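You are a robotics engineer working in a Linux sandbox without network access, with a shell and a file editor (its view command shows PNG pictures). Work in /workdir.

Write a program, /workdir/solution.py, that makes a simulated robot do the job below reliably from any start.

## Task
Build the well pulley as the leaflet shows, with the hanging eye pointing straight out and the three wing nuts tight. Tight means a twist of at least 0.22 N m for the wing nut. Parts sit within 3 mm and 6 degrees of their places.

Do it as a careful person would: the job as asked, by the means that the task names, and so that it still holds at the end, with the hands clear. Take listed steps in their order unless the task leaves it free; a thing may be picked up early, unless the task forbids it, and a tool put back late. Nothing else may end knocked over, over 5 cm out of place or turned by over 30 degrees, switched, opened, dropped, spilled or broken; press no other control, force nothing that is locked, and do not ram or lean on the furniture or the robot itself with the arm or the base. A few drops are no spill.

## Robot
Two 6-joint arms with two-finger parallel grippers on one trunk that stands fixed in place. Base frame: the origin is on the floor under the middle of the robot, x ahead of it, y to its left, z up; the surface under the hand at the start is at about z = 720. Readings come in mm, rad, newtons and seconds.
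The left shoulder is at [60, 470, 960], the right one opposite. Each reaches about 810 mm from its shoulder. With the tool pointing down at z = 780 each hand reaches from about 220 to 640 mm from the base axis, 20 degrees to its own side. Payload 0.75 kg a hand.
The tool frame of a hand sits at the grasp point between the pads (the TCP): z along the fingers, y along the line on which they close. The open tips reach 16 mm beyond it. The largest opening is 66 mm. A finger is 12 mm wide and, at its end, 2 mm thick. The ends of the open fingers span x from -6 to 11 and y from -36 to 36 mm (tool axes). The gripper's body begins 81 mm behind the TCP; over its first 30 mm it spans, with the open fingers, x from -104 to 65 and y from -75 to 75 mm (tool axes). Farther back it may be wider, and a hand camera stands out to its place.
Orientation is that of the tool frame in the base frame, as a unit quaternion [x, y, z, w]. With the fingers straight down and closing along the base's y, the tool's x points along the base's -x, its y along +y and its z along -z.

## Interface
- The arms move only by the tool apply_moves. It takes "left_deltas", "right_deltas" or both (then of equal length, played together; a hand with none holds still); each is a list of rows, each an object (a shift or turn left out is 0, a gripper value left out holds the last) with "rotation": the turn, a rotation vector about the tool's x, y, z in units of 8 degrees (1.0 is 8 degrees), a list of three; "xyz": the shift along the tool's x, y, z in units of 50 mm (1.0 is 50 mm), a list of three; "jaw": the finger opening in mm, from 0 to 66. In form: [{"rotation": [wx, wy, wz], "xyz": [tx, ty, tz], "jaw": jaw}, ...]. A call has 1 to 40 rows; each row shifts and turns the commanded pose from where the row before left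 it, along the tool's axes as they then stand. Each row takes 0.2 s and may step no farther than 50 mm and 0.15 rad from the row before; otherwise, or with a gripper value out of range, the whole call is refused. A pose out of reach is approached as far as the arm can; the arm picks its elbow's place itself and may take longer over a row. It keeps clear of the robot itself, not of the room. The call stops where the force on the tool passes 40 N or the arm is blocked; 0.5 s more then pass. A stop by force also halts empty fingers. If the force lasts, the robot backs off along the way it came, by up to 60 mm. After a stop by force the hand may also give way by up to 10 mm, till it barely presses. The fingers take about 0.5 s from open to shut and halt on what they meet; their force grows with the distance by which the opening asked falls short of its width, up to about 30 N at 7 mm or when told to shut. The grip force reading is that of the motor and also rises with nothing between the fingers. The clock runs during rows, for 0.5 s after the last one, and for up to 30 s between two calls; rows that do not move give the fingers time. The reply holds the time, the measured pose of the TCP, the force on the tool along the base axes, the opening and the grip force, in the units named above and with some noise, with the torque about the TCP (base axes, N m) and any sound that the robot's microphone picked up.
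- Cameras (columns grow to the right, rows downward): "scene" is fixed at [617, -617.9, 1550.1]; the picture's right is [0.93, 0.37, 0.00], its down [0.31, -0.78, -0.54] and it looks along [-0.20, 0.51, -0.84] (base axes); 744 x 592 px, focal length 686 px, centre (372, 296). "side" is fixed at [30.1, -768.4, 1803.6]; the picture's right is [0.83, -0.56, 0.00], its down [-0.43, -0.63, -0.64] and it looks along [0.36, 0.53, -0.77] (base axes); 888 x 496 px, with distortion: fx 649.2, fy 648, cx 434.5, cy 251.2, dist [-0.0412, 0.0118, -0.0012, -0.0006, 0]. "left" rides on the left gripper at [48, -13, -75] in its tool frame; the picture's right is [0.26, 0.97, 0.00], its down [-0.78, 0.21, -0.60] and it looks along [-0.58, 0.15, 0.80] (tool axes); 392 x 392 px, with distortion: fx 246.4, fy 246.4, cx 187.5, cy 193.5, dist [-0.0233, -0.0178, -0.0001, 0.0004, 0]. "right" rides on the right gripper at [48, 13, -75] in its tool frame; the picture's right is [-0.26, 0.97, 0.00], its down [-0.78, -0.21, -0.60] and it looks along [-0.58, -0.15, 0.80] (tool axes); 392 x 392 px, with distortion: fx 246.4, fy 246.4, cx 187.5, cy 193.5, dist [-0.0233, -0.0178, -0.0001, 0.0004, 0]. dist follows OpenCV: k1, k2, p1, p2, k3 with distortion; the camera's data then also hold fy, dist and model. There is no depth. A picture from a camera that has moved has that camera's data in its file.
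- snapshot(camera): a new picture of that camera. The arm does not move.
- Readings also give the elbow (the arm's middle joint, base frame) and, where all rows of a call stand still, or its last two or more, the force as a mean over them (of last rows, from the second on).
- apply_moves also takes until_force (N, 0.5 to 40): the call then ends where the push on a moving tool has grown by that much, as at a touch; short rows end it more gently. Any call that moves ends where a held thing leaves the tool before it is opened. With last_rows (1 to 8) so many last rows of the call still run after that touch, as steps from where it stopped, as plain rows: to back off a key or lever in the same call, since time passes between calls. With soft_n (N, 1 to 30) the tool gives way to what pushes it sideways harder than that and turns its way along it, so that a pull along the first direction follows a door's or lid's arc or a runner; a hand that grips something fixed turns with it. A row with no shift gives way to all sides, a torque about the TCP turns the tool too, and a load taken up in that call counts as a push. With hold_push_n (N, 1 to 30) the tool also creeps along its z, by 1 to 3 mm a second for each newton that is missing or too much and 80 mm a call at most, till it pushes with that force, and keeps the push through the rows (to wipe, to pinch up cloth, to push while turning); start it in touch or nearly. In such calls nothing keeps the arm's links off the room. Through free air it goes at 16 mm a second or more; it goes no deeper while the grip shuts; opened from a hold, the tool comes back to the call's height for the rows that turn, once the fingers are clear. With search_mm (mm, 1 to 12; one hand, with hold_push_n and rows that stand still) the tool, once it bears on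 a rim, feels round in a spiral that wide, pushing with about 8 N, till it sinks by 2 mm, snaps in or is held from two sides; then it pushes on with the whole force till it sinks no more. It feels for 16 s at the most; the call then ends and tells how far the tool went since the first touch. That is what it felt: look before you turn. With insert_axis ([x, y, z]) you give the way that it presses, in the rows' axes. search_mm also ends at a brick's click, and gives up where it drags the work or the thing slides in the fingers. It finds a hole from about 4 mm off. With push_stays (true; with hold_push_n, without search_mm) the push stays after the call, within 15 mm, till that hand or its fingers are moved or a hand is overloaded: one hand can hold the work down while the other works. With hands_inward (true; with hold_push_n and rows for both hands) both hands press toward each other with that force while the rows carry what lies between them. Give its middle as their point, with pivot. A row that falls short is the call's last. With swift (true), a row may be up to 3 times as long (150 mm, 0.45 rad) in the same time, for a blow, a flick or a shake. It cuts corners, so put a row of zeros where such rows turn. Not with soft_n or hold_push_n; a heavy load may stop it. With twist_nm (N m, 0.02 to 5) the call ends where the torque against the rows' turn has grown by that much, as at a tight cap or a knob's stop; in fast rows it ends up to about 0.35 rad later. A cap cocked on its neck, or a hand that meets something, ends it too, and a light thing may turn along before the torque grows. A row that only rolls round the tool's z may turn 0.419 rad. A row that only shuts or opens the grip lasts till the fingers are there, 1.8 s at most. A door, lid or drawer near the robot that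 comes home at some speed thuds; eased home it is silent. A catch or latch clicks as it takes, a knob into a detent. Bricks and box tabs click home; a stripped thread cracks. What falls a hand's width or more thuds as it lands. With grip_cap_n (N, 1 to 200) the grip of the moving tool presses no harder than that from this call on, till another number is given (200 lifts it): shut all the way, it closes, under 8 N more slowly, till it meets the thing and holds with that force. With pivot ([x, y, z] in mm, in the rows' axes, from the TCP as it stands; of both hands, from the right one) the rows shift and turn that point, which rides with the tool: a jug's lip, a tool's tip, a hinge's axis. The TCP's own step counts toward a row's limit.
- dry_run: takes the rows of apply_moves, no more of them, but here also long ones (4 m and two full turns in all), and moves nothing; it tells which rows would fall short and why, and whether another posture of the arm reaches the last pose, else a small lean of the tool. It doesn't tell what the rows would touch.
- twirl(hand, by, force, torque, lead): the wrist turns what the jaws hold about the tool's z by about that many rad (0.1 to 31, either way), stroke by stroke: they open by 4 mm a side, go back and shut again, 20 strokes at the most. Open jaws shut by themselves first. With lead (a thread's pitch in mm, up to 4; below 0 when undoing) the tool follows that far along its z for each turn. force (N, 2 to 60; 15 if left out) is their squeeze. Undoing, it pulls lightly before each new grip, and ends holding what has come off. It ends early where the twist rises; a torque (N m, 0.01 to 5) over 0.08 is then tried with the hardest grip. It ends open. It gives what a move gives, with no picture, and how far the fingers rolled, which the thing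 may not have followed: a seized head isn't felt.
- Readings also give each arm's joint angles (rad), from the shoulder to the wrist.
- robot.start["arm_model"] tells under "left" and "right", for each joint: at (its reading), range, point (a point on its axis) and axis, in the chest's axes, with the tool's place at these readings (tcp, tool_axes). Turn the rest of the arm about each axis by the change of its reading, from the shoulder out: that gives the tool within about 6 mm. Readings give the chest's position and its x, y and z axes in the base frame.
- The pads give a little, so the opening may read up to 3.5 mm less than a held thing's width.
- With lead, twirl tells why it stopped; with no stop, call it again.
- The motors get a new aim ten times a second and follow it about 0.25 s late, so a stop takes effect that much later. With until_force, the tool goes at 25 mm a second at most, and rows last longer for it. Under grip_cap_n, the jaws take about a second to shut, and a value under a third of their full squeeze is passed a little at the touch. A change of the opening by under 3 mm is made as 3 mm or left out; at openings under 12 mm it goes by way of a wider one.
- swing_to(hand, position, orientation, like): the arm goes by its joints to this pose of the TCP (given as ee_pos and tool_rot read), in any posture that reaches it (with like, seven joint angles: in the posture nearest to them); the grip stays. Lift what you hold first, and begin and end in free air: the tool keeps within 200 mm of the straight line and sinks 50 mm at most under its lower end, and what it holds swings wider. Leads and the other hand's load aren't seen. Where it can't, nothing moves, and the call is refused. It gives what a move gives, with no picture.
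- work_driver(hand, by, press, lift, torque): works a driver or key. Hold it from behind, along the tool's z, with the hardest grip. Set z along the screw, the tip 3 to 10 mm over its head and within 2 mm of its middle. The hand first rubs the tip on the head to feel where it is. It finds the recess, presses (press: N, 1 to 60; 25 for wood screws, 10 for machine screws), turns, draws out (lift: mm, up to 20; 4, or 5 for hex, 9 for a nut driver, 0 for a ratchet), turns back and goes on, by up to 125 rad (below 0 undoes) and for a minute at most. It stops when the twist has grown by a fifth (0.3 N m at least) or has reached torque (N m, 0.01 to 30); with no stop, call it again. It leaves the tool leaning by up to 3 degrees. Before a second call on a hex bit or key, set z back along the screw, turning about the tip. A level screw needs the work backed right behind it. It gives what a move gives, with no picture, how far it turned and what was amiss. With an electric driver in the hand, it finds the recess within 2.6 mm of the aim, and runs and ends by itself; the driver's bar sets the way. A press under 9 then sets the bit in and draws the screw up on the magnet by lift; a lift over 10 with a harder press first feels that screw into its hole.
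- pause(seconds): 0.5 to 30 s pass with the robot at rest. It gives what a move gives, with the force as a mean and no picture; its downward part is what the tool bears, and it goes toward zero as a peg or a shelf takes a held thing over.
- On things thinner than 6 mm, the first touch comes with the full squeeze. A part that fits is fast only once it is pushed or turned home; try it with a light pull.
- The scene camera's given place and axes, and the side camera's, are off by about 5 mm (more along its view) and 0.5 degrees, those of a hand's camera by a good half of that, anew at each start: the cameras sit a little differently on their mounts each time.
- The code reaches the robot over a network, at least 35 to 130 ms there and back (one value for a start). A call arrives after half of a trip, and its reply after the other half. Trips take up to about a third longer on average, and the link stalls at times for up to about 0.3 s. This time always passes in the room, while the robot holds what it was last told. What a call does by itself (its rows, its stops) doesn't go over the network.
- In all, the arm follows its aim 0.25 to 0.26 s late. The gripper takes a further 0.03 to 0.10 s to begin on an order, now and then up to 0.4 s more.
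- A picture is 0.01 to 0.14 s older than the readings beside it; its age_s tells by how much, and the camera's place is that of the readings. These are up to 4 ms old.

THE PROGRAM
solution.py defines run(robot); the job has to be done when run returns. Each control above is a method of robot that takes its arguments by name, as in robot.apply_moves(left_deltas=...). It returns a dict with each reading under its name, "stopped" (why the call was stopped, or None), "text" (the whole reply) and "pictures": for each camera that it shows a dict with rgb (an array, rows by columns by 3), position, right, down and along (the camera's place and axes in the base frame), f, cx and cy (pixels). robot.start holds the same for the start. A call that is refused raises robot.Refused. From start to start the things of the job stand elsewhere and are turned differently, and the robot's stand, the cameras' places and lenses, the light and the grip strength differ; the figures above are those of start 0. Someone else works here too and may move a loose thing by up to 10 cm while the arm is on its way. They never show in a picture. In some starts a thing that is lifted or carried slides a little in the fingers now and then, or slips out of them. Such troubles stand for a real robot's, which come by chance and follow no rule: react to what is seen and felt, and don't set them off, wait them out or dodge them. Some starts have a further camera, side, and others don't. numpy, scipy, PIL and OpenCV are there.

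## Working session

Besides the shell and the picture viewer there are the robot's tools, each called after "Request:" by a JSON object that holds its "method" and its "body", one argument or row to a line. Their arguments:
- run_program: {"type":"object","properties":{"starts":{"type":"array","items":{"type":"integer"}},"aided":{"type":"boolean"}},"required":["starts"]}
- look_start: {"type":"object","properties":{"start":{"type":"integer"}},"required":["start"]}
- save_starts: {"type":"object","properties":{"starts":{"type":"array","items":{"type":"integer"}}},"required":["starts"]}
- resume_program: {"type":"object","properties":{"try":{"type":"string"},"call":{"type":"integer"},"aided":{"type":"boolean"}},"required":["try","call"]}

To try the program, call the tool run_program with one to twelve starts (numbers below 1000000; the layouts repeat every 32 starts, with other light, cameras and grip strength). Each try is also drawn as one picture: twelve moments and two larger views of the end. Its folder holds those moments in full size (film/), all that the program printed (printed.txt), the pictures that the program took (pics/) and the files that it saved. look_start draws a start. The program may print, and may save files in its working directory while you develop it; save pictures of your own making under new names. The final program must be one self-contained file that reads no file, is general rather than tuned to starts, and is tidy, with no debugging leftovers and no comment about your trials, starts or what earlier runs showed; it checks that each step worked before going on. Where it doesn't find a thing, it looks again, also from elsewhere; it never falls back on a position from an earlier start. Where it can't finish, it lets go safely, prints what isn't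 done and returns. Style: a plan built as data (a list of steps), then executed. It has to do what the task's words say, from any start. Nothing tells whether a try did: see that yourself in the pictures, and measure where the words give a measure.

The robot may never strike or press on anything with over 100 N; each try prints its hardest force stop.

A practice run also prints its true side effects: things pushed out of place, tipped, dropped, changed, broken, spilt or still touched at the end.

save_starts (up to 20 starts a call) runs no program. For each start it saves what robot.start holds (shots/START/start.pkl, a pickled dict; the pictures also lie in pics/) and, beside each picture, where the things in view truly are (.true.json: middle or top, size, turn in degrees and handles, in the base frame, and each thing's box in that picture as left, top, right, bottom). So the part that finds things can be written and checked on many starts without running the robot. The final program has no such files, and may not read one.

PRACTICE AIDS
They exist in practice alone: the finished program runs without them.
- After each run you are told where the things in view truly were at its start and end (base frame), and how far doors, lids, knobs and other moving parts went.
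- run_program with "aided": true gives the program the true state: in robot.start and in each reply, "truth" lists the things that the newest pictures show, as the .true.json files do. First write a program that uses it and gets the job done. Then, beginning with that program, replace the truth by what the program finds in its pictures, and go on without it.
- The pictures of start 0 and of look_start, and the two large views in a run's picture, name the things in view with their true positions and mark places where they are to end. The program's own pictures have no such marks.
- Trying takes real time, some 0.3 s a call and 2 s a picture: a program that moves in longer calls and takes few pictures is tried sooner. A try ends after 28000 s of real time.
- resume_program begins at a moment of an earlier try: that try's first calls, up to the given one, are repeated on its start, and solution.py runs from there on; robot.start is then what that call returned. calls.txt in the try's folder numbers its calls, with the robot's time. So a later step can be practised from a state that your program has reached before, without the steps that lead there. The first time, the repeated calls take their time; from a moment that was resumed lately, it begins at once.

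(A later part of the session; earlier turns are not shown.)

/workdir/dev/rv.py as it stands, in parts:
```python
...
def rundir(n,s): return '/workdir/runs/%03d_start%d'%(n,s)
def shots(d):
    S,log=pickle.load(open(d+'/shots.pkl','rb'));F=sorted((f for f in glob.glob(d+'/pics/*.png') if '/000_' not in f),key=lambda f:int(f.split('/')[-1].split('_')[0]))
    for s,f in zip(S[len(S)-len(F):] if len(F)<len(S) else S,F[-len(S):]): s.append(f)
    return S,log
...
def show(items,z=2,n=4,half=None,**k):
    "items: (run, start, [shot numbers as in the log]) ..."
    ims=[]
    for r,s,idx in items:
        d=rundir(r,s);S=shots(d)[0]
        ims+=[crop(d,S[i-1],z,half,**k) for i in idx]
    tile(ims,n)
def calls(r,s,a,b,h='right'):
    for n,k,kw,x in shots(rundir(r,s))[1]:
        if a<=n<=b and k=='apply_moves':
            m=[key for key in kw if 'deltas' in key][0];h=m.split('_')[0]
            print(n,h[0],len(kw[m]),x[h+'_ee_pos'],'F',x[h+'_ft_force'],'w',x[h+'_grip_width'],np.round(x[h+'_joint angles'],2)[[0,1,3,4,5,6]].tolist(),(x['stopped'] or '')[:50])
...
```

```bash
cd /workdir; grep -v "lowered left -\?0\.[0-6]" runs/026_start151/log.txt | cut -c1-190 | awk '/point the eye/{f=1} f' | grep -v "^\S* *nut .*q5" | head -120
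```

```text
[576|110] Done: point the eye straight out. t887 cpu64
[580|112]  inspect nut [ 448 -347  739] y88 t0 s0.85 TRUE[ 449 -347  739] y-92 t0
[580|112]  plan 24 0.1s right cost 0.03 w39 tilt 6 rise 0.0
[594|116]  took w38.8 nut [ 448 -347  784] y-91 t0 s0.87 TRUE[ 450 -347  784] y-92 t0
[604|118]   lowered left 6.6 F8 [ 0.3  0.7 55.6] y-0 t0.2 s0.79
[619|120]   lowered left 1.3 F10 [-1.7  0.4 50.3] y0 t0.4 s0.79
[620|121]  let go nut [ 510 -118  785] y-90 t0 s0.80 TRUE[ 511 -118  786] y-90 t0 F10 handtilt 6
[623|122]  measure True [-0.1  0.  51. ] y0 t0.0 s0.33 TRUE[ 511 -118  786] y-90 t0
[627|124]  measure False [-0.1  0.1 50.8] y1 t0.1 s0.53 TRUE[ 511 -118  786] y-90 t0
[699|139]   roll 23 q5 0.14 T0.00 w22.7 stopped in row 20 (right hand): the torque grew by the amount asked; the commanded pose is now the measured one
[768|144]   refit studded strap s0.27
[768|144]   nut [-0.2  0.4 42.9] y-84 t0.2 s0.27 TRUE[ 524 -109  778] y-176 t0  base y-90
[768|144]   wrench tilt 4 -15/0.01/-1/14 -15/0.04/0/14 -15/0.03/2/14 -15/0.12/5/14 -15/0.05/6/14 -15/0.14/5/14 -15/0.14/6/14 -15/0.10/7/14 -15/0.19/10/14 -15/0.10/12/14 -15/0.13/16/14 -15/0.
[768|144] TROUBLE  the pulley is not where it was seen t1168 cpu72
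[768|144]  recover
[772|146]   refit studded strap s0.20
[772|146]  look_over
[790|153]  measure False [-0.4  0.1 43.2] y-33 t0.0 s0.74 TRUE[ 524 -109  778] y-176 t0
[812|156]   roll 23 q5 -1.57 T-0.03 w22.9 stopped in row 11 (right hand): the torque grew by the amount asked; the commanded pose is now the measured one
[844|161]   nut [-0.6  0.  43. ] y-41 t0.1 s0.48 TRUE[ 523 -109  778] y180 t0  base y-147
[844|161]   wrench tilt 0 69/-0.02/-0/14 69/-0.04/3/14 69/-0.03/6/14 69/-0.01/10/14 69/0.03/13/14 69/0.00/16/14 68/0.09/22/14 70/0.36/22/14 72/0.56/18/15 72/0.09/6/15
[845|162]  measure True [-0.1  0.1 43.1] y-34 t0.2 s0.63 TRUE[ 523 -109  778] y180 t0
[845|162] Done: tighten a wing nut over the eye. t1305 cpu80
[849|164]  inspect nut [ 449 -288  739] y88 t0 s0.81 TRUE[ 450 -289  739] y-92 t0
[849|164]  plan 24 0.1s right cost 1.08 w39 tilt 24 rise 0.0
[866|168]  took w38.8 nut [ 450 -288  784] y-92 t2 s0.88 TRUE[ 451 -288  783] y-92 t0
[883|170]   lowered left 8.7 F8 [-3.1 -0.1 57.8] y-105 t0.9 s0.75
[896|172]   lowered left 5.8 F6 [-5.3 -1.1 54.9] y-105 t1.5 s0.87
[914|174]   lowered left 0.9 F6 [ 0.3  0.7 49.9] y-105 t0.3 s0.86
[915|175]  let go nut [583 -69 785] y109 t1 s0.88 TRUE[586 -69 786] y107 t1 F6 handtilt 26
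[918|176]  measure True [-0.   0.1 51. ] y-105 t0.1 s0.87 TRUE[585 -68 786] y108 t0
[967|185]   refit studded strap s0.38
[972|186]   refit studded strap s0.19
[972|186] TROUBLE  the pulley is not where it was seen t1486 cpu88
[972|186]  recover
[981|190]  measure False [-0.2 -0.1 46.9] y141 t0.0 s0.70 TRUE[577 -49 783] y2 t0
[1035|200]   refit studded strap s0.21
[1035|200] TROUBLE  the pulley is not where it was seen t1634 cpu94
[1035|200]  recover
[1044|204]  measure False [-0.   0.1 43.1] y-94 t0.1 s0.50 TRUE[545 -52 780] y-53 t0
[1067|209]   refit studded strap s0.44
[1081|211]   roll 23 q5 -0.28 T-0.03 w22.8 stopped in row 16 (right hand): the torque grew by the amount asked; the commanded pose is now the measured one
[1131|216]   nut [-0.1 -0.2 40.6] y-157 t0.2 s0.37 TRUE[536 -50 778] y64 t0  base y-134
[1131|216]   wrench tilt 12 -51/-0.08/3/14 -51/-0.01/2/14 -51/-0.04/6/14 -51/-0.10/9/14 -51/-0.07/12/14 -51/-0.08/19/14 -47/-0.02/12/14 -44/-0.01/19/14 -40/0.02/14/14 -36/0.08/14/14 -32/0.10
[1131|216] TROUBLE  the nut took only 0.23 N m t1797 cpu99
[1131|216]  recover
[1139|220]  measure False [ 0.2  0.1 42.8] y-163 t0.1 s0.73 TRUE[536 -50 778] y64 t0
[1155|223]   roll 23 q5 0.54 T-0.01 w16.9 stopped in row 11 (right hand): the torque grew by the amount asked; the commanded pose is now the measured one
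[1210|228]   refit studded strap s0.45
[1210|228]   nut [ 0.1  0.  42.6] y175 t0.2 s0.65 TRUE[546 -45 778] y38 t0  base y-136
[1210|228]   wrench tilt 16 8/-0.02/-1/14 8/0.01/0/14 8/-0.00/0/14 8/-0.01/2/14 8/0.01/0/14 8/-0.04/3/14 8/-0.04/7/14 8/-0.02/7/14 8/-0.05/6/14 8/-0.08/5/14 8/-0.06/10/14 8/-0.05/10/14 12/0.
[1211|229]  measure True [ 0.  -0.2 42.9] y175 t0.0 s0.65 TRUE[546 -45 778] y38 t0
[1211|229] Done: tighten a wing nut over the wheel. t1903 cpu105
[1215|231]  inspect nut [ 395 -338  727] y-98 t118 s0.75 TRUE[ 396 -337  726] y-98 t117
[1215|231]  plan 24 0.1s None
[1215|231]  rearrange True
[1215|231]  plan 6720 0.4s right cost 6.24 w39 tilt 34 rise 1.5
[1215|231]  plan 1920 0.2s right cost 5.96 w39 tilt 2 rise 0.0
[1232|235]  took w38.8 nut [ 395 -340  773] y-98 t115 s0.80 TRUE[ 397 -339  772] y-98 t117
[1242|236]   lowered left 1.6 F9
[1243|236]  let go nut [ 476 -319  737] y165 t88 s0.89 TRUE[ 478 -319  737] y165 t90 F-4 handtilt 30
[1249|238]  inspect nut [ 478 -316  736] y164 t117 s0.78 TRUE[ 479 -315  735] y164 t117
[1249|238]  plan 24 0.1s None
[1249|238]  rearrange True
[1249|238]  plan 6720 0.6s right cost 5.44 w39 tilt 33 rise 2.8
[1249|238]  plan 1920 0.1s None
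[1270|242]  took w38.8 nut [ 480 -316  779] y-16 t117 s0.89 TRUE[ 481 -315  781] y164 t117
[1280|243]   lowered left 2.0 F9
[1281|243]  let go nut [ 557 -261  742] y15 t30 s0.86 TRUE[ 559 -263  742] y-166 t29 F-2 handtilt 55
[1287|245]  inspect nut [ 558 -272  739] y10 t0 s0.80 TRUE[ 559 -272  739] y-170 t0
[1287|245]  plan 24 0.1s right cost 2.13 w39 tilt 42 rise 0.0
[1300|249]  took w38.8 nut [ 558 -271  784] y10 t0 s0.79 TRUE[ 560 -271  784] y-170 t0
[1302|250]   refit studded strap s0.24
[1302|250] TROUBLE  the studded strap is not where it was seen t2063 cpu119
[1302|250]  recover
[1313|251]   lowered left 2.1 F8
[1314|251]  let go nut [ 585 -128  736] y-15 t1 s0.79 TRUE[ 587 -128  736] y165 t0 F-4 handtilt 43
[1324|255]  inspect nut [ 586 -128  735] y-15 t0 s0.81 TRUE[ 587 -128  735] y165 t0
[1324|255]  plan 24 0.1s right cost 2.00 w39 tilt 42 rise 0.0
[1339|259]  took w38.8 nut [ 589 -129  780] y-16 t1 s0.84 TRUE[ 591 -129  779] y164 t0
[1353|261]   lowered left 6.9 F9 [-3.2 -0.5 55.9] y105 t1.0 s0.78
[1371|263]   lowered left 4.6 F9 [-3.7 -0.4 53.6] y105 t1.0 s0.72
[1372|264]   hold moved 0.6 mm 12 deg s0.79 w38.8
[1387|265]   lowered left 5.2 F7 [-1.8  0.4 54.2] y105 t6.9 s0.79
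[1388|266]   hold moved 0.3 mm 4 deg s0.80 w38.8
[1402|267]   lowered left 6.3 F6 [-2.  -0.5 55.3] y105 t10.8 s0.82
[1419|269]   lowered left 6.2 F9 [-2.4 -0.3 55.2] y105 t11.0 s0.83
[1439|271]   lowered left 5.8 F7 [-4.8  0.2 54.8] y106 t10.3 s0.84
[1459|273]   lowered left 6.2 F6 [-4.  -1.6 55.2] y106 t11.0 s0.80
[1476|275]   lowered left 5.1 F8 [-3.5  0.2 54.1] y106 t11.6 s0.82
[1477|276]   hold moved 0.2 mm 7 deg s0.81 w38.8
[1494|277]   lowered left 5.9 F6 [-2.6  0.7 54.9] y108 t16.7 s0.86
[1512|279]   lowered left 6.1 F7 [-2.8 -1.7 55.1] y105 t16.1 s0.86
[1531|281]   lowered left 5.8 F9 [-3.3  0.7 54.9] y103 t16.7 s0.81
[1547|283]   lowered left 6.1 F8 [-4.4 -2.  55.1] y102 t12.7 s0.80
[1570|285]   lowered left 6.2 F-3 [-0.5 -1.  55.2] y97 t5.1 s0.73
[1571|286]   hold moved 0.9 mm 4 deg s0.86 w38.8
[1572|286] TROUBLE  the nut does not go on to its stud t2348 cpu135
[1572|286]  recover
[1591|286]  let go nut [ 587 -129  735] y-58 t9 s0.86 TRUE[ 588 -129  736] y118 t7 F6 handtilt 61
[1600|290]  inspect nut [ 586 -130  735] y-61 t0 s0.82 TRUE[ 588 -130  735] y118 t0
[1600|290]  plan 24 0.1s None
[1600|290]  rearrange False
[1600|290]  plan 7056 0.1s right cost 1.16 w39 tilt 18 rise 0.0
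[1620|294]  took w38.8 nut [ 587 -131  781] y-62 t0 s0.84 TRUE[ 589 -132  780] y118 t0
[1628|295]   lowered left 1.6 F10
[1629|295]  let go nut [ 558 -261  739] y-105 t1 s0.90 TRUE[ 559 -261  739] y75 t0 F-4 handtilt 19
[1635|297]  inspect nut [ 558 -261  739] y75 t0 s0.76 TRUE[ 560 -261  739] y75 t0
[1635|297]  plan 24 0.1s right cost 2.21 w39 tilt 42 rise 0.0
[1651|301]  took w38.8 nut [ 560 -260  787] y-105 t0 s0.85 TRUE[ 561 -260  786] y75 t0
[1667|303]   lowered left 7.1 F7 [-2.  -0.9 56.1] y105 t0.6 s0.69
[1683|305]   lowered left 6.9 F8 [-1.8 -0.7 55.9] y105 t0.6 s0.74
[1700|307]   lowered left 4.3 F9 [-3.   0.  53.3] y105 t0.8 s0.74
[1701|308]   hold moved 0.8 mm 11 deg s0.80 w38.8
[1719|309]   lowered left 6.6 F7 [-3.3 -0.5 55.6] y105 t5.7 s0.80
[1737|311]   lowered left 5.2 F7 [-0.5  0.7 54.2] y105 t8.3 s0.81
[1755|313]   lowered left 4.9 F8 [-1.6  0.9 53.9] y105 t8.5 s0.81
[1774|315]   lowered left 5.6 F8 [-3.6 -0.9 54.6] y106 t8.9 s0.82
[1775|316]   hold moved 0.3 mm 7 deg s0.81 w38.8
[1791|317]   lowered left 5.8 F6 [-1.9 -0.  54.8] y106 t16.0 s0.82
```

```bash
cd /workdir; cat dev/q24.py; cd dev; python3 q24.py "((26,96),(26,103),(26,106),(26,121),(26,151),(26,142),(26,140))" | cut -c1-250
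```

```text
from rv import *
import sys
R=eval(sys.argv[1])
for r,s in R:
    S,L=shots(rundir(r,s));seq=[];T={}
    print('==',s)
    for n,k,kw,x in L:
        if k!='apply_moves': continue
        m=[key for key in kw if 'deltas' in key][0];h=m.split('_')[0]
        tr=x.get('truth',[]);b=[t for t in tr if t['name']=='studded strap'];top=[t for t in tr if t['name']=='drilled strap' and t['centre'][2]<770 and abs(t['centre'][1])<150]
        if 12<x[h+'_grip_width']<22 and x[h+'_finger_force']>8 and top and b:
            p=vec(*x[h+'_ee_pos']);nut=min((t for t in tr if t['name']=='wing nut'),key=lambda t:norm(vec(*t['centre'])-p),default=None)
            if not nut: continue
            Rm=quaternion_matrix(x[h+'_tool_rot'])
            if not seq: b0=b[0]['yaw'];n0=nut['yaw']-b0;head='%s n%d along %.0f t%.0f'%(h[0],n,(vec(*nut['centre'])-b[0]['centre'])@level(b0*DEG),between(Rm[:,2],-Z)/DEG)
            seq.append('%.0f/%.0f/%.0f/%.0f'%(-100*vec(*x[h+'_wrist_torque'])@Rm[:,2],x[h+'_ft_force'][2],-wrap(nut['yaw']-b[0]['yaw']-n0,360),b0-b[0]['yaw']))
        elif seq: print(head,' '.join(seq));seq=[]
== 96
r n933 along 74 t8 -0/1/-0/0 -1/1/-0/0 -3/4/-0/0 6/8/-0/0 7/11/-0/0 6/15/-0/0 0/18/-0/-1 15/17/1/-1 20/18/3/-1 29/16/6/-1 25/13/7/-1 28/15/10/-1 26/14/10/-1 25/13/11/-1 30/16/12/-1 39/15/13/-1 41/18/15/-1 7/2/15/-1
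r n1145 along 0 t12 -1/-0/-0/0 3/2/-0/0 5/7/-0/0 11/13/-0/0 10/14/-0/0 10/14/1/0 2/16/1/0 7/16/1/0 3/17/1/0 6/19/3/0 18/14/6/0 7/17/9/0 16/20/13/0 16/18/16/0 21/16/19/0 19/16/22/0 23/16/24/0 18/17/26/0 24/16/27/0 24/19/30/0 25/15/31/0 30/16/34/0 28/1
l n1486 along -73 t6 0/8/-0/0 2/6/-0/0 4/8/-0/0 2/11/-1/1 4/14/-1/1 9/15/-0/1 5/17/-0/1 3/19/1/1 11/20/4/1 11/17/7/1 9/18/10/1 14/21/13/2 18/20/16/2 11/16/19/2 12/20/23/2 18/17/26/2 14/16/30/2 12/17/33/2 18/17/36/2 9/17/40/2 12/17/44/2 8/18/47/2 15/2
l n1554 along -74 t7 25/5/-0/0
l n1573 along -75 t6 0/-2/-0/0 -5/0/-0/0 -0/0/-0/0 -4/0/-1/1 -8/0/-0/1 -8/6/-0/1 -12/4/-0/1 -7/11/-0/1 -10/9/-1/2 -13/12/-1/2 -12/12/-1/2 -12/12/-0/2 6/12/-0/3 20/16/-0/3 21/9/-0/3 5/13/3/3 6/10/7/3 2/10/10/3 8/9/13/3 4/12/17/3 12/19/20/3 15/13/22/4 
l n1656 along -74 t9 8/-0/-0/0 3/0/-0/0 6/1/1/0 -1/-1/-0/1 0/1/-0/1 1/3/-0/1 1/7/1/1 -2/2/1/1 0/3/1/1 -1/6/-0/2 -3/8/1/2 0/10/-0/3 10/13/-0/4 24/6/1/4 20/12/2/4 19/8/2/4 22/9/3/4 24/15/4/4 28/11/7/4 40/10/10/4 38/11/11/5 37/16/13/5 40/10/16/5 38/10/1
== 103
r n701 along 74 t5 0/5/-0/0 2/9/-0/0 2/11/-0/0 7/12/-0/0 10/13/-0/0 10/16/-0/0 17/16/2/0 21/16/5/0 25/14/8/0 28/15/11/0 32/14/13/0 28/15/15/0 27/15/19/0 30/16/22/0 32/15/24/0 36/16/27/0 34/14/28/0 40/15/30/1 36/17/32/1 37/17/34/1 42/18/36/1 44/14/38/
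r n866 along 0 t4 5/2/-0/0 1/3/-0/0 0/11/-0/0 1/10/-0/0 4/13/-0/0 7/15/-0/0 7/16/1/0 7/19/5/0 14/22/9/0 17/17/12/0 14/19/16/0 18/16/19/0 14/22/22/0 20/18/25/0 23/17/29/0 25/15/32/0 27/17/35/0 26/16/38/0 27/15/41/0 33/16/44/0 28/16/45/0 28/11/48/0 9/-
r n941 along 0 t4 2/3/-0/0 4/6/-0/0 8/9/-0/0 5/13/-0/0 9/11/-0/0 15/14/-0/0 15/14/-0/0 18/19/-0/0 32/18/2/1 34/19/5/1 33/12/6/2 36/14/8/2 37/15/10/2 35/13/11/3 36/16/13/3 43/16/15/4 45/16/17/4 47/12/18/5 39/11/20/5 47/10/22/5 13/-1/21/6
l n1401 along -74 t14 -1/0/-0/0 -6/1/-0/0 -7/2/-0/0 -2/2/-0/0 -3/1/1/0 -7/8/-0/1 -4/7/-0/1 0/7/-0/1 -4/9/-0/1 -5/13/-0/2 -5/14/-0/2 -5/11/-0/2 6/14/-0/3 15/10/-0/3 24/13/1/3 28/14/2/3 33/12/2/4 33/14/3/4 30/9/3/4 32/10/4/4 30/10/3/5 35/10/5/5 38/12/6
== 106
r n563 along 74 t2 3/4/-0/0 6/8/-0/0 8/13/-0/0 11/17/-0/0 10/17/-0/0 21/15/2/0 20/16/6/0 26/16/8/0 27/17/12/0 33/15/14/0 21/16/15/0 33/17/17/0 29/18/19/0 40/16/22/0 38/17/24/0 32/20/25/1 36/19/26/1 41/18/28/1 40/18/31/1 43/18/33/1 39/18/34/2 39/15/36
r n797 along 0 t2 7/4/-0/0 12/10/-0/0 11/14/-0/0 8/15/-0/0 10/16/-0/0 12/16/-0/0 16/19/1/0 20/15/4/0 17/21/8/0 28/20/11/0 23/20/14/0 31/20/17/0 24/17/20/0 31/21/22/0 36/16/23/1 35/15/26/1 35/21/27/1 34/18/30/1 33/21/32/1 36/19/34/1 40/18/36/1 37/17/3
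l n1057 along -73 t2 -9/-1/-0/0 -7/-0/-0/0 -7/-1/-0/0 -10/3/-0/0 -10/8/-0/0 -11/6/-0/0 -9/8/-1/0 -14/10/-2/1 -11/8/-2/1 -11/11/-2/1 -12/12/-2/1 -6/15/-4/1 7/14/-3/1 10/12/-0/1 11/14/3/1 6/13/7/1 9/12/10/1 11/15/13/1 11/16/16/1 5/9/20/1 9/13/23/1 9/17
l n1156 along -74 t1 4/2/-0/0 5/4/-0/0 10/10/-0/0 9/12/-0/0 12/12/-0/0 9/14/-0/0 11/15/1/0 10/15/1/0 13/21/1/1 18/16/5/1 28/16/7/1 27/16/10/1 31/21/13/1 32/17/15/1 31/15/17/1 31/15/19/1 34/16/21/1 33/15/22/1 34/20/25/1 34/17/26/1 37/20/28/2 45/15/30/
== 121
r n913 along 75 t9 3/4/-0/0 7/9/-0/0 3/13/-0/0 5/12/-0/0 3/15/-0/0 9/17/-0/0 20/14/3/0 16/16/5/0 4/18/5/0 11/17/7/0 17/11/9/0 20/14/12/0 20/11/16/0 24/15/19/0 22/10/22/0 34/11/25/0 33/11/27/0 32/10/29/0 21/10/32/0 34/12/35/0 40/16/36/0 27/10/40/0 38/
l n1099 along 0 t12 3/-2/-0/0 1/-1/-0/0 -3/-0/-1/1 0/-0/-0/1 -4/-1/-0/2 -4/1/-1/3 0/0/-0/3 -1/2/-0/3 -0/3/-0/3 -2/8/-0/3 -2/9/-0/3 1/10/-0/3 18/14/1/4 15/14/4/4 22/14/6/5 15/15/9/5 25/9/12/5 19/12/15/5 22/6/18/5 28/8/21/5 27/9/22/6 32/12/23/7 31/10/2
l n1177 along 0 t15 8/2/-0/0 5/6/-0/0 9/8/-0/0 4/12/-0/0 6/17/-0/0 30/13/-0/2 28/13/2/2 32/14/3/2 41/13/3/2 29/14/4/2 25/8/4/2 29/14/5/2 32/8/5/2 37/10/6/2 6/-4/6/3
== 151
r n721 along 74 t1 1/-1/-0/0 4/0/-0/0 3/2/-0/0 12/5/-0/0 5/6/-0/0 14/5/-0/0 14/6/-0/0 10/7/-0/0 19/10/-0/0 10/12/1/-1 13/16/1/-1 15/18/1/-1 20/14/1/-1 24/14/3/-1 25/15/6/-1 31/11/8/-1 30/11/10/-1 38/10/12/-1 40/12/14/-1 39/12/15/-1 40/12/16/0 36/14/1
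r n832 along 74 t1 -2/-0/-0/0 -4/3/-0/0 -3/6/-0/0 -1/10/-0/0 3/13/-0/0 0/16/-0/0 9/22/-0/0 36/22/-0/0 56/18/1/0 9/6/-0/1
r n1106 along 0 t13 -8/3/-0/0 -1/2/-0/0 -4/6/-0/0 -10/9/-0/0 -7/12/-0/0 -8/19/-0/0 -2/12/-1/0 -1/19/1/0 2/14/4/0 8/14/7/0 10/15/10/0 5/12/13/0 8/13/16/0 18/13/19/0 9/12/22/0 12/12/26/0 13/11/29/0 19/12/31/1 19/10/34/1 24/11/36/1 21/12/39/1 21/9/42/1 
r n1184 along 0 t13 -2/-1/-0/0 1/0/-0/0 -0/0/-0/0 -1/2/-0/0 1/0/-0/0 -4/3/-1/0 -4/7/-1/0 -2/7/-1/0 -5/6/-1/0 -8/5/-1/0 -6/10/-1/0 -5/10/-1/0 11/15/-1/0 18/14/-1/0 32/12/-1/0 39/11/-0/0 36/10/-0/1 51/12/-0/1 29/8/1/4 39/8/1/5 32/6/1/7 52/14/2/7 44/8/2
r n1923 along 83 t42 -2/0/-0/0 0/-5/-0/0 5/2/-80/0 3/-4/-80/0 1/2/-81/0 -2/3/-80/0 -1/2/-80/0 1/6/-81/0 -1/-4/-81/0 -4/-4/-80/0 2/-4/-81/0 -2/3/-80/0 -2/5/-81/0 -5/6/-81/0 -4/5/-81/0 -0/7/-81/0 -4/8/-81/0 2/-5/-81/0 -2/-5/-80/0 3/-5/-80/0 -1/2/-80/0 
== 142
r n936 along 74 t2 4/3/-0/0 0/7/-0/0 -1/11/-1/0 -1/14/-1/0 -6/19/-1/0 12/18/-1/0 22/17/-0/0 22/17/3/0 32/16/5/0 33/18/8/0 36/18/9/0 37/15/11/0 35/15/12/0 44/15/14/0 44/17/16/0 5/1/16/0
r n1226 along 0 t3 4/-1/-0/0 2/0/-0/0 2/0/-1/1 7/3/-1/1 6/6/-1/1 7/9/-1/1 10/13/-1/1 7/15/-1/1 8/15/-0/1 6/10/-1/3 6/15/-1/3 2/18/-1/3 20/17/1/3 18/16/4/3 27/21/7/3 20/18/10/3 23/18/12/3 26/17/15/3 27/19/17/3 28/19/20/3 32/19/22/3 37/19/24/3 42/19/26
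r n1535 along -74 t8 -3/-1/-0/0 -4/1/-0/0
r n1612 along -74 t12 4/8/-0/0 -2/10/-0/0 -1/12/-0/0 -4/18/-0/0 15/17/-1/1 27/15/-1/2 39/16/1/2 39/16/3/2 47/14/4/2 15/-3/5/2
== 140
r n902 along 74 t1 7/-0/-0/0 4/-0/-0/0 6/-0/-1/0 5/-0/-1/0 6/2/-0/-1 9/6/-0/-1 4/9/-0/-1 5/11/-0/-1 7/12/-0/-1 11/9/-0/-1 8/14/1/-2 10/15/1/-2 14/12/4/-2 18/13/6/-2 20/12/6/-2 22/13/7/-2 22/10/8/-2 24/15/10/-2 27/13/14/-2 38/14/16/-2 34/14/18/-2 39/1
l n1177 along 0 t3 1/0/-0/0 1/0/-0/0 6/0/-0/0 5/0/-0/0 5/5/-0/0 8/7/-0/0 4/3/-0/0 1/9/-0/0 5/11/-0/0 5/14/1/0 9/14/1/0 6/15/-0/1 17/14/2/1 16/15/5/1 17/13/7/1 19/14/10/1 23/13/13/1 25/12/16/1 24/16/19/1 26/8/22/1 32/10/25/1 35/11/26/2 38/13/28/2 41/1
l n1432 along -74 t2 -4/7/-0/0 -5/10/-0/0 -6/12/-1/0 -4/15/-1/0 -10/17/-1/0 -9/16/-1/0 -8/18/-2/0 10/23/-0/0 10/19/2/0 14/19/6/0 12/23/9/0 18/20/12/0 18/20/14/0 21/18/17/0 16/21/21/0 12/21/24/0 15/22/26/1 18/22/29/1 15/22/33/1 17/22/36/1 18/21/40/1 2
l n1507 along -74 t2 25/1/-0/0
l n1527 along -74 t2 1/-0/-0/0 -0/0/-0/0 -6/0/-0/0 -5/1/-0/0 -6/1/-0/0 -7/2/1/0 -6/7/-0/1 -3/9/-0/1 -6/12/-0/1 -7/14/1/1 -5/15/-0/2 -5/15/-0/2 2/15/1/2 13/14/1/2 26/12/1/2 45/11/-0/3 48/11/-0/4 7/0/-0/5
```

```bash
cd /workdir/dev; cat > q28.py <<'EOF'
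from rv import *
# big moves of the base, call by call
for r,s in eval(sys.argv[1]):
    S,L=shots(rundir(r,s));last=None;print('==',s);on=False
    for n,k,kw,x in L:
        b=[t for t in x.get('truth',[]) if t['name']=='studded strap']
        if not b: continue
        on=on or any(t['name']=='wing nut' and t['centre'][2]>775 and abs(t['centre'][1])<160 for t in x['truth'])
        now=vec(*b[0]['centre'][:2],b[0]['yaw'])
        if last is None or not on: last=now
        if np.abs(now-last).max()>=float(sys.argv[2]):
            if k=='apply_moves':
                m=[key for key in kw if 'deltas' in key][0];h=m.split('_')[0]
                print(n,h[0],len(kw[m]),now,now-last,'w',x[h+'_grip_width'],'F',x[h+'_ft_force'],'q5 %.2f'%x[h+'_joint angles'][-1],'jaw',kw[m][0].get('jaw'),'tw' if 'twist_nm' in kw else '')
            else: print(n,k,now,now-last)
            last=now
EOF
python3 q28.py "((26,151),(26,103),(26,96),(26,121),(26,142))" 4 | cut -c1-150
```

```text
== 151
733 r 3 [515. -43. -90.] [4. 1. 0.] w 14.5 F [-9.5, -6.9, 13.8] q5 -0.22 jaw None 
744 r 3 [520. -41. -94.] [ 5.  2. -4.] w 14.9 F [-10.5, -4.7, 12.2] q5 0.28 jaw None 
745 r 3 [525. -40. -97.] [ 5.  1. -3.] w 14.9 F [-2.6, 0.4, 13.5] q5 0.34 jaw None 
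746 r 3 [ 529.  -39. -100.] [ 4.  1. -3.] w 14.9 F [-13.0, -6.1, 8.1] q5 0.40 jaw None 
747 r 3 [ 533.  -39. -103.] [ 4.  0. -3.] w 14.9 F [-4.9, 0.7, 10.3] q5 0.46 jaw None 
749 r 3 [ 540.  -39. -109.] [ 7.  0. -6.] w 14.9 F [-11.0, -3.9, 11.4] q5 0.56 jaw None 
750 r 3 [ 544.  -40. -112.] [ 4. -1. -3.] w 14.9 F [-5.8, 2.3, 9.8] q5 0.62 jaw None 
751 r 3 [ 548.  -41. -115.] [ 4. -1. -3.] w 14.9 F [-8.9, -0.6, 12.2] q5 0.68 jaw None 
753 r 3 [ 556.  -44. -120.] [ 8. -3. -5.] w 14.9 F [-5.0, 3.6, 11.7] q5 0.79 jaw None 
755 r 3 [ 563.  -47. -125.] [ 7. -3. -5.] w 14.9 F [0.2, 6.6, 10.3] q5 0.89 jaw None 
756 r 3 [ 567.  -50. -129.] [ 4. -3. -4.] w 14.9 F [-9.1, 0.2, 7.6] q5 0.95 jaw None 
758 r 3 [ 574.  -56. -135.] [ 7. -6. -6.] w 14.8 F [-11.5, -2.6, 11.5] q5 1.06 jaw None 
761 r 3 [ 578.  -60. -138.] [ 4. -4. -3.] w 15.0 F [-9.8, 0.7, 10.6] q5 1.18 jaw None 
764 r 3 [ 583.  -65. -143.] [ 5. -5. -5.] w 15.0 F [-9.4, -0.5, 10.2] q5 1.30 jaw None 
832 r 2 [ 584.  -69. -146.] [ 1. -4. -3.] w 14.3 F [-10.5, -8.1, -0.2] q5 1.20 jaw 0.0 
948 r 11 [ 587.  -64. -149.] [ 3.  5. -3.] w 22.9 F [5.7, 2.8, 7.3] q5 1.94 jaw 23.0 tw
960 r 11 [ 588.  -60. -149.] [1. 4. 0.] w 23.8 F [-7.1, -8.3, 1.3] q5 1.94 jaw 23.0 tw
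966 r 11 [ 576.  -61. -149.] [-12.  -1.   0.] w 53.8 F [-1.0, 0.2, 0.9] q5 -1.95 jaw 54.0 
970 r 11 [ 577.  -49. -139.] [ 1. 12. 10.] w 23.2 F [8.1, 5.1, 4.8] q5 1.94 jaw 23.0 tw
999 r 11 [ 567.  -51. -138.] [-10.  -2.   1.] w 54.2 F [-3.5, -1.1, 0.8] q5 -1.95 jaw 54.0 
1028 r 11 [ 558.  -51. -137.] [-9.  0.  1.] w 53.8 F [-10.7, -8.8, 0.1] q5 -1.96 jaw 54.0 
1033 r 34 [ 558.  -47. -136.] [0. 4. 1.] w 23.0 F [3.7, 1.6, 1.1] q5 1.95 jaw 23.0 tw
1034 r 11 [ 545.  -52. -135.] [-13.  -5.   1.] w 53.9 F [0.3, 0.8, 0.7] q5 -1.96 jaw 54.0 
1066 r 11 [ 534.  -52. -132.] [-11.   0.   3.] w 54.4 F [3.1, 2.8, -0.6] q5 -1.96 jaw 54.0 
1155 r 21 [ 537.  -51. -147.] [  3.   1. -15.] w 16.9 F [0.2, -0.6, 1.0] q5 0.54 jaw 23.0 tw
1194 r 3 [ 541.  -47. -147.] [4. 4. 0.] w 14.2 F [-1.6, -2.9, 10.2] q5 0.15 jaw None 
1202 r 3 [ 544.  -45. -151.] [ 3.  2. -4.] w 14.6 F [2.7, 3.6, 7.8] q5 0.51 jaw None 
1206 r 3 [ 546.  -46. -155.] [ 2. -1. -4.] w 15.2 F [-12.4, -11.1, 8.2] q5 0.71 jaw None 
1736 r 2 [ 546.  -42. -155.] [0. 4. 0.] w 38.8 F [-2.3, -3.6, 4.8] q5 -0.03 jaw None 
1985 r 4 [ 551.  -37. -149.] [5. 5. 6.] w 22.9 F [-4.6, -5.4, 3.5] q5 1.93 jaw 23.0 tw
1991 r 11 [ 554.  -29. -139.] [ 3.  8. 10.] w 23.3 F [2.8, -1.0, 0.5] q5 1.94 jaw 23.0 tw
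== 103
724 r 3 [480. -43. -95.] [ 4.  2. -3.] w 14.8 F [-2.5, -1.4, 14.1] q5 0.88 jaw None 
727 r 3 [485. -43. -98.] [ 5.  0. -3.] w 15.0 F [0.5, 2.4, 13.0] q5 1.00 jaw None 
852 r 34 [ 487.  -47. -106.] [ 2. -4. -8.] w 23.8 F [1.4, 0.8, 0.4] q5 -0.27 jaw 23.0 tw
922 r 21 [ 488.  -46. -112.] [ 1.  1. -6.] w 22.8 F [-6.0, -6.3, -0.1] q5 0.59 jaw 23.0 tw
956 r 3 [ 490.  -44. -116.] [ 2.  2. -4.] w 14.8 F [4.2, 5.9, 16.0] q5 0.60 jaw None 
1295 l 11 [ 493.  -40. -118.] [ 3.  4. -2.] w 22.8 F [-3.9, 0.4, 2.3] q5 -1.95 jaw 23.0 tw
1296 l 11 [ 495.  -35. -112.] [2. 5. 6.] w 54.0 F [-5.7, 6.9, -0.1] q5 1.96 jaw 54.0 
1401 l 2 [ 498.  -32. -117.] [ 3.  3. -5.] w 13.9 F [8.1, -9.5, 0.3] q5 -0.53 jaw 0.0 
1417 l 3 [ 501.  -34. -121.] [ 3. -2. -4.] w 15.0 F [0.2, 1.4, 11.7] q5 -0.85 jaw None 
== 96
1161 r 3 [508. -37. -92.] [ 4.  0. -1.] w 14.3 F [-16.2, -13.2, 15.8] q5 -0.30 jaw None 
1331 l 11 [509. -33. -93.] [ 1.  4. -1.] w 23.1 F [-1.2, -0.5, -1.1] q5 -1.93 jaw 23.0 tw
1338 l 11 [512. -30. -97.] [ 3.  3. -4.] w 23.1 F [-5.4, 3.6, -1.0] q5 -1.93 jaw 23.0 tw
1339 l 11 [512. -21. -93.] [0. 9. 4.] w 53.7 F [2.9, -1.8, -0.6] q5 1.96 jaw 54.0 
1344 l 11 [510. -15. -87.] [-2.  6.  6.] w 53.7 F [-6.8, 5.9, -0.7] q5 1.96 jaw 54.0 
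1350 l 11 [518. -16. -93.] [ 8. -1. -6.] w 22.8 F [11.1, -9.6, -1.3] q5 -1.93 jaw 23.0 tw
1351 l 11 [526.  -6. -72.] [ 8. 10. 21.] w 53.7 F [6.2, -5.2, 0.5] q5 1.96 jaw 54.0 
1435 l 34 [530.  -6. -75.] [ 4.  0. -3.] w 23.1 F [6.3, -6.9, 1.0] q5 -1.94 jaw 23.0 tw
1554 l 32 [524.  -6. -83.] [-6.  0. -8.] w 17.3 F [9.4, -7.6, 4.7] q5 0.71 jaw 23.0 tw
1585 l 3 [528. -10. -86.] [ 4. -4. -3.] w 13.9 F [-5.2, 5.8, 12.5] q5 1.03 jaw None 
1635 l 23 [527.  -8. -92.] [-1.  2. -6.] w 22.8 F [-9.7, 9.8, -0.6] q5 -0.38 jaw 23.0 tw
1668 l 3 [531. -11. -96.] [ 4. -3. -4.] w 13.9 F [4.7, -1.3, 13.2] q5 0.05 jaw None 
== 121
977 r 2 [516.  36. -97.] [4. 2. 0.] w 39.0 F [-3.5, -3.1, 7.5] q5 -2.82 jaw None 
1103 l 3 [ 520.   34. -101.] [ 4. -2. -4.] w 14.1 F [-1.3, 1.5, -0.6] q5 -0.84 jaw None 
1111 l 3 [ 524.   31. -103.] [ 4. -3. -2.] w 14.1 F [2.7, -3.0, 14.3] q5 -0.89 jaw None 
1123 l 3 [ 528.   29. -106.] [ 4. -2. -3.] w 14.8 F [4.7, 0.6, 17.7] q5 -1.65 jaw None 
1182 l 3 [ 532.   26. -109.] [ 4. -3. -3.] w 14.8 F [0.2, 0.1, 13.2] q5 1.65 jaw None 
== 142
1235 r 3 [454. -87. -96.] [ 4.  4. -3.] w 13.9 F [-9.2, -9.5, 9.5] q5 0.74 jaw None 
1423 l 2 [458. -86. -98.] [ 4.  1. -2.] w 38.8 F [-10.2, 12.6, 6.5] q5 -0.54 jaw None 
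1541 r 3 [ 461.  -82. -101.] [ 3.  4. -3.] w 6.7 F [0.8, -1.0, 8.9] q5 0.83 jaw None 
1547 r 3 [ 459.  -78. -105.] [-2.  4. -4.] w 6.7 F [3.8, 1.0, 17.9] q5 0.89 jaw None 
1616 r 3 [ 461.  -74. -107.] [ 2.  4. -2.] w 14.6 F [3.9, 1.4, 17.1] q5 1.10 jaw None 
```

```bash
cd /workdir; grep -v "lowered left -\?0\.[0-6]" runs/026_start96/log.txt | cut -c1-190 | awk '/over the wheel/{f=1} f' | head -60; cat dev/q23.py; cd dev; python3 q24.py "((26,151),)" | head -2
```

```text
[1177|209] Done: tighten a wing nut over the wheel. t1763 cpu98
[1181|211]  inspect nut [ 556 -400  728] y-122 t90 s0.83 TRUE[ 555 -397  728] y-123 t90
[1181|211]  plan 24 0.1s None
[1181|211]  rearrange True
[1181|211]  plan 5208 0.5s right cost 12.00 w39 tilt 16 rise 4.5
[1181|211]  plan 1488 0.2s right cost 6.94 w9 tilt 4 rise 0.0
[1198|215]  took w8.8 nut [ 557 -402  773] y-122 t90 s0.83 TRUE[ 556 -400  773] y-123 t90
[1206|216]   lowered left 2.7 F10
[1207|216]  let go nut [ 473 -322  738] y-150 t88 s1.00 TRUE[ 472 -320  737] y-150 t89 F-2 handtilt 12
[1213|218]  inspect nut [ 470 -320  735] y-158 t117 s0.90 TRUE[ 470 -317  735] y-158 t117
[1213|218]  plan 24 0.1s None
[1213|218]  rearrange True
[1213|218]  plan 5208 0.6s right cost 5.57 w39 tilt 33 rise 2.7
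[1213|218]  plan 1488 0.2s None
[1233|222]  took w38.8 nut [ 474 -320  781] y22 t117 s0.75 TRUE[ 474 -316  782] y-158 t117
[1241|223]   lowered left 2.1 F10
[1242|223]  let go nut [ 432 -283  742] y-150 t29 s0.90 TRUE[ 432 -279  742] y31 t29 F-4 handtilt 55
[1248|225]  inspect nut [ 430 -277  739] y31 t0 s0.86 TRUE[ 429 -274  739] y31 t0
[1248|225]  plan 24 0.1s right cost 1.18 w39 tilt 30 rise 0.0
[1263|229]  took w38.8 nut [ 428 -278  786] y-149 t0 s0.86 TRUE[ 428 -275  786] y31 t0
[1279|231]   lowered left 6.8 F8 [-3.3  2.3 55.8] y45 t1.2 s0.87
[1296|233]   lowered left 1.9 F8 [-0.5  0.2 50.9] y45 t0.2 s0.86
[1297|234]  let go nut [509  35 785] y-47 t0 s0.85 TRUE[510  38 786] y133 t0 F8 handtilt 33
[1300|235]  measure True [ 0.6  0.5 52. ] y42 t0.4 s0.88 TRUE[510  38 786] y133 t0
[1326|239]   nut [ 0.5  0.5 51.5] y-11 t0.3 s0.31 TRUE[512  40 785] y91 t0 q5 1.93 T0.01 w22.8  base y-92
[1333|240]   nut [ 0.5  0.6 50.9] y166 t0.3 s0.54 TRUE[513  41 785] y-107 t0 q5 1.93 T0.04 w23.1  base y-93
[1340|241]   refit studded strap s0.42
[1340|241]   nut [ 0.5  0.6 50.2] y-19 t0.3 s0.14 TRUE[515  53 784] y175 t0 q5 1.93 T0.04 w23.1  base y-92
[1345|242]   refit studded strap s0.41
[1345|242]   nut [ 0.5  0.6 49.6] y160 t0.3 s0.12 TRUE[507  59 785] y-137 t0 q5 1.94 T0.04 w22.8  base y-87
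[1352|243]   refit studded strap s0.20
[1352|243]   nut [ 0.5  0.6 48.9] y-25 t0.3 s0.06 TRUE[503  64 785] y-21 t0 q5 1.93 T0.01 w22.8  base y-85
[1352|243] TROUBLE  the pulley is not where it was seen t2028 cpu114
[1352|243]  recover
[1364|247]  measure False [ 0.2  0.4 48.9] y51 t0.1 s0.72 TRUE[503  64 785] y-21 t0
[1389|251]   nut [ 0.6  0.7 48.9] y-32 t0.2 s0.53 TRUE[505  65 785] y-104 t0 q5 1.93 T0.08 w23.1  base y-72
[1395|252]   nut [ 0.6  0.7 48.2] y148 t0.1 s0.45 TRUE[507  65 784] y76 t0 q5 1.94 T0.07 w23.1  base y-73
[1400|253]   nut [ 0.6  0.7 47.5] y-31 t0.2 s0.54 TRUE[508  65 783] y-104 t0 q5 1.95 T0.05 w23.5  base y-73
[1407|254]   nut [ 0.6  0.8 46.8] y146 t0.2 s0.55 TRUE[508  65 783] y73 t0 q5 1.94 T0.04 w22.4  base y-73
[1414|255]   nut [ 0.7  0.8 46.2] y-29 t0.1 s0.58 TRUE[509  65 782] y-103 t0 q5 1.93 T0.06 w23.8  base y-73
[1419|256]   nut [ 0.7  0.8 45.5] y149 t0.1 s0.54 TRUE[509  65 782] y75 t0 q5 1.93 T0.03 w23.1  base y-74
[1426|257]   nut [ 0.7  0.9 44.9] y-29 t0.1 s0.63 TRUE[509  65 781] y-103 t0 q5 1.93 T0.04 w23.5  base y-74
[1432|258]   nut [ 0.6  0.9 44.3] y149 t0.1 s0.52 TRUE[510  66 780] y75 t0 q5 1.93 T0.07 w22.8  base y-74
[1437|259]   nut [ 0.7  0.9 43.7] y-30 t0.0 s0.69 TRUE[510  66 780] y-104 t0 q5 1.94 T0.10 w23.1  base y-74
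[1442|260]   nut [ 0.7  0.9 43. ] y154 t0.1 s0.64 TRUE[511  66 779] y80 t0 q5 1.93 T0.06 w23.5  base y-75
[1449|261]   nut [ 0.7  0.9 42.4] y-29 t0.0 s0.67 TRUE[511  66 778] y-104 t0 q5 1.94 T0.06 w22.8  base y-75
[1454|261]   roll 23 q5 0.85 T0.01 w22.8 stopped in row 26 (left hand): the torque grew by the amount asked; the commanded pose is now the measured one
[1456|262]   nut [ 0.7  0.9 42.1] y-154 t0.1 s0.45 TRUE[512  66 778] y139 t0 q5 0.85 T0.01 w22.8 st base y-75
[1524|266]   nut [ 0.7  0.9 42.2] y138 t0.1 s0.43 TRUE[516  64 778] y46 t0  base y-77
[1524|266]   wrench tilt 6 -21/0.00/8/14 -21/0.02/6/14 -21/0.04/8/14 -21/0.02/11/14 -21/0.04/14/14 -21/0.09/15/14 -21/0.05/17/14 -21/0.03/19/14 -24/0.11/20/14 -27/0.11/17/14 -31/0.09/18/14 -
[1524|266] TROUBLE  the nut took only 0.20 N m t2316 cpu121
[1524|266]  recover
[1534|270]  measure False [-0.1 -0.3 43.1] y129 t0.0 s0.53 TRUE[516  64 778] y46 t0
[1554|273]   roll 23 q5 -0.71 T0.25 w17.3 stopped in row 10 (left hand): the torque grew by the amount asked; the commanded pose is now the measured one
[1556|274]   nut [-0.1 -0.3 43.1] y117 t0.3 s0.52 TRUE[515  67 778] y40 t0 q5 -0.71 T0.25 w17.3 s base y-82
[1606|278]   nut [-0.1 -0.3 43.1] y78 t0.4 s0.47 TRUE[527  63 778] y-10 t0  base y-88
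[1606|278]   wrench tilt 8 62/0.00/-2/14 62/-0.05/0/14 62/-0.00/0/14 61/-0.04/0/14 61/-0.08/0/14 61/-0.08/6/14 61/-0.12/4/14 61/-0.07/11/14 61/-0.10/9/14 61/-0.13/12/14 61/-0.12/12/14 61/-0.
[1606|278] TROUBLE  the nut took only 0.23 N m t2445 cpu125
[1606|278]  recover
[1616|282]  measure False [-0.1  0.1 43. ] y77 t0.0 s0.71 TRUE[527  63 778] y-10 t0
from rv import *
for r,s in ((24,96),(24,97),(24,105),(24,124),(24,106),(23,38),(23,52),(23,35)):
    S,L=shots(rundir(r,s));seq=[];lastn=0
    print('==',s)
    for n,k,kw,x in L:
        if k!='apply_moves': continue
        m=[key for key in kw if 'deltas' in key][0];h=m.split('_')[0]
        if kw[m][0].get('jaw') in (23.,54.) and 'xyz' not in kw[m][0] and len(kw[m])>4:
            R=quaternion_matrix(x[h+'_tool_rot']);p=vec(*x[h+'_ee_pos'])+R[:,2]*12
            if n-lastn>25:
                if seq: print(tilt,' '.join(seq))
                seq=[];z0=p[2];tilt='%s n%d t%.0f'%(h[0],n,between(R[:,2],-Z)/DEG)
            seq.append(('(%d)'%(n-lastn-2) if kw[m][0]['jaw']==23 and seq else '')+'%.0f'%(p[2]-z0));lastn=n
    print(tilt,' '.join(seq))
== 151
r n721 along 74 t1 1/-1/-0/0 4/0/-0/0 3/2/-0/0 12/5/-0/0 5/6/-0/0 14/5/-0/0 14/6/-0/0 10/7/-0/0 19/10/-0/0 10/12/1/-1 13/16/1/-1 15/18/1/-1 20/14/1/-1 24/14/3/-1 25/15/6/-1 31/11/8/-1 30/11/10/-1 38/10/12/-1 40/12/14/-1 39/12/15/-1 40/12/16/0 36/14/18/0 37/14/19/1 26/12/20/3 21/14/20/6 29/8/21/9 33/10/21/12 28/10/21/14 23/11/21/18 27/10/21/21 33/12/22/24 28/11/22/26 23/12/22/29 30/10/22/32 22/10/23/34 19/8/22/38 24/10/23/41 36/12/23/44 45/14/24/44 36/12/25/45 35/11/26/47 39/11/28/47 31/11/28/50 30/10/28/52 19/0/28/52
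```

```bash
cd /workdir/dev; python3 -c "
from rv import *
show([(26,96,[236,237,238,239,240,241,242,243])],2,4,200)
calls(26,96,1301,1352)" | cut -c1-170
```

```text
1301 r 40 [284.4, -418.4, 1005.4] F [6.4, 2.7, 1.2] w 52.7 [0.22, -0.45, 2.19, 0.01, 1.34, -0.03] 
1302 r 1 [283.7, -419.3, 1005.1] F [6.1, 2.0, 1.0] w 52.7 [0.21, -0.45, 2.19, 0.01, 1.34, -0.04] 
1303 l 40 [511.3, 46.3, 856.9] F [-11.8, 12.6, -0.6] w 53.7 [0.76, 0.97, 0.69, -0.01, 1.29, -0.04] 
1304 l 4 [507.7, 33.1, 840.6] F [-13.1, 11.9, 0.0] w 53.7 [0.78, 1.03, 0.64, -0.01, 1.28, -0.04] 
1306 l 6 [505.0, 34.3, 824.3] F [4.6, -4.8, 2.0] w 53.7 [0.78, 1.03, 0.69, -0.0, 1.23, -0.04] 
1308 l 2 [506.4, 36.8, 823.5] F [-5.2, 4.2, 0.0] w 53.7 [0.77, 1.03, 0.69, -0.01, 1.24, -0.03] 
1309 l 2 [506.3, 36.7, 821.7] F [-4.2, 3.3, 1.6] w 53.7 [0.77, 1.03, 0.69, -0.0, 1.23, -0.04] 
1310 l 2 [509.5, 36.7, 822.5] F [-4.7, 4.9, 0.3] w 53.7 [0.77, 1.04, 0.68, -0.01, 1.23, -0.03] 
1311 l 2 [505.4, 38.0, 813.6] F [5.7, -5.8, -2.4] w 53.7 [0.77, 1.03, 0.71, -0.0, 1.21, -0.03] 
1312 l 2 [509.6, 36.6, 815.8] F [-10.9, 12.0, 1.5] w 53.7 [0.77, 1.04, 0.7, -0.01, 1.21, -0.03] 
1313 l 2 [507.9, 37.0, 812.9] F [-13.4, 12.7, 0.7] w 53.7 [0.77, 1.04, 0.7, -0.01, 1.21, -0.03] 
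1314 l 2 [507.7, 37.0, 811.1] F [-9.7, 8.9, 0.8] w 53.7 [0.77, 1.05, 0.7, -0.01, 1.21, -0.03] 
1315 l 2 [507.5, 36.9, 810.1] F [-7.6, 6.4, 1.7] w 53.7 [0.77, 1.05, 0.7, -0.01, 1.21, -0.03] 
1316 l 2 [508.2, 36.3, 807.9] F [-4.0, 4.0, 2.2] w 53.7 [0.77, 1.05, 0.7, -0.01, 1.2, -0.03] 
1317 l 2 [507.7, 36.6, 806.2] F [-9.5, 9.4, 1.7] w 53.7 [0.77, 1.06, 0.7, -0.01, 1.2, -0.03] 
1318 l 2 [507.8, 36.5, 806.2] F [-8.5, 9.1, 1.0] w 53.7 [0.77, 1.06, 0.7, -0.01, 1.2, -0.03] 
1319 l 2 [507.8, 36.4, 806.1] F [-4.1, 3.7, 1.8] w 53.7 [0.77, 1.06, 0.69, -0.01, 1.2, -0.03] 
1320 l 2 [509.0, 35.5, 804.0] F [2.7, -2.9, 3.0] w 53.7 [0.77, 1.06, 0.7, -0.01, 1.18, -0.03] 
1321 l 2 [508.0, 36.9, 798.8] F [5.3, -4.8, 1.7] w 53.7 [0.77, 1.06, 0.72, -0.01, 1.17, -0.03] 
1323 l 1 [508.8, 36.0, 803.4] F [-9.6, 8.5, -0.8] w 53.7 [0.77, 1.06, 0.7, -0.01, 1.18, -0.03] 
1324 l 6 [507.6, 30.7, 806.4] F [5.5, -5.5, 2.3] w 22.8 [0.78, 1.06, 0.69, -0.01, 1.18, -1.93] 
1325 l 11 [512.3, 33.8, 808.0] F [6.1, -6.9, 1.8] w 53.7 [0.77, 1.06, 0.69, -0.01, 1.18, 1.96] 
1327 l 2 [508.9, 36.6, 801.7] F [-8.4, 9.5, 1.8] w 53.7 [0.77, 1.06, 0.69, -0.01, 1.2, 1.96] 
1328 l 2 [507.5, 37.8, 796.2] F [13.9, -14.2, -2.9] w 53.7 [0.77, 1.07, 0.71, -0.01, 1.18, 1.96] 
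1329 l 2 [508.8, 39.1, 797.3] F [9.0, -8.8, -4.0] w 53.7 [0.77, 1.06, 0.71, -0.01, 1.18, 1.95] 
1330 l 1 [507.2, 40.0, 792.2] F [12.6, -11.8, -2.3] w 53.7 [0.77, 1.06, 0.73, -0.0, 1.17, 1.95] 
1331 l 11 [508.0, 37.0, 800.6] F [-1.2, -0.5, -1.1] w 23.1 [0.77, 1.06, 0.7, -0.0, 1.19, -1.93] 
1332 l 11 [512.0, 36.2, 805.1] F [2.2, -2.9, -0.6] w 54.1 [0.77, 1.06, 0.69, -0.0, 1.19, 1.96] 
1334 l 2 [511.3, 39.7, 799.4] F [12.2, -11.4, -3.2] w 54.1 [0.76, 1.06, 0.71, -0.0, 1.17, 1.96] 
1335 l 2 [510.8, 41.5, 800.8] F [13.0, -12.3, -1.8] w 54.1 [0.76, 1.05, 0.72, -0.01, 1.17, 1.95] 
1336 l 2 [512.3, 40.3, 806.9] F [-9.5, 9.1, 0.6] w 54.1 [0.76, 1.05, 0.7, -0.01, 1.19, 1.96] 
1337 l 1 [513.0, 39.4, 810.3] F [-6.1, 6.6, -1.2] w 54.1 [0.76, 1.05, 0.7, -0.01, 1.2, 1.96] 
1338 l 11 [507.7, 34.0, 809.2] F [-5.4, 3.6, -1.0] w 23.1 [0.77, 1.05, 0.7, -0.0, 1.19, -1.93] 
1339 l 11 [513.2, 39.9, 807.1] F [2.9, -1.8, -0.6] w 53.7 [0.76, 1.05, 0.71, -0.01, 1.18, 1.96] 
1341 l 2 [512.3, 38.5, 801.9] F [-12.6, 11.1, 0.9] w 53.7 [0.76, 1.07, 0.69, -0.0, 1.19, 1.95] 
1342 l 1 [512.5, 38.2, 802.9] F [-5.1, 6.2, -0.6] w 53.7 [0.76, 1.07, 0.68, -0.0, 1.2, 1.95] 
1343 l 11 [510.0, 36.0, 801.5] F [0.5, -1.2, 0.1] w 22.8 [0.77, 1.07, 0.69, 0.0, 1.19, -1.94] 
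1344 l 11 [513.8, 39.2, 803.6] F [-6.8, 5.9, -0.7] w 53.7 [0.76, 1.06, 0.69, -0.0, 1.19, 1.96] 
1346 l 2 [504.7, 38.0, 794.3] F [14.2, -14.1, -2.4] w 53.7 [0.77, 1.06, 0.74, -0.01, 1.17, 1.98] 
1347 l 2 [504.5, 38.5, 796.9] F [14.4, -13.2, -2.6] w 53.7 [0.78, 1.04, 0.75, -0.01, 1.16, 1.98] 
1348 l 2 [503.7, 38.9, 797.9] F [3.8, -3.3, -3.9] w 53.7 [0.77, 1.04, 0.75, -0.0, 1.17, 1.97] 
1349 l 1 [504.1, 39.2, 798.2] F [-2.5, 1.7, -1.9] w 53.7 [0.77, 1.04, 0.75, -0.01, 1.17, 1.97] 
1350 l 11 [503.2, 38.8, 796.5] F [11.1, -9.6, -1.3] w 22.8 [0.78, 1.04, 0.76, -0.01, 1.16, -1.93] 
1351 l 11 [506.8, 36.8, 805.8] F [6.2, -5.2, 0.5] w 53.7 [0.77, 1.03, 0.74, -0.01, 1.16, 1.96] 
```

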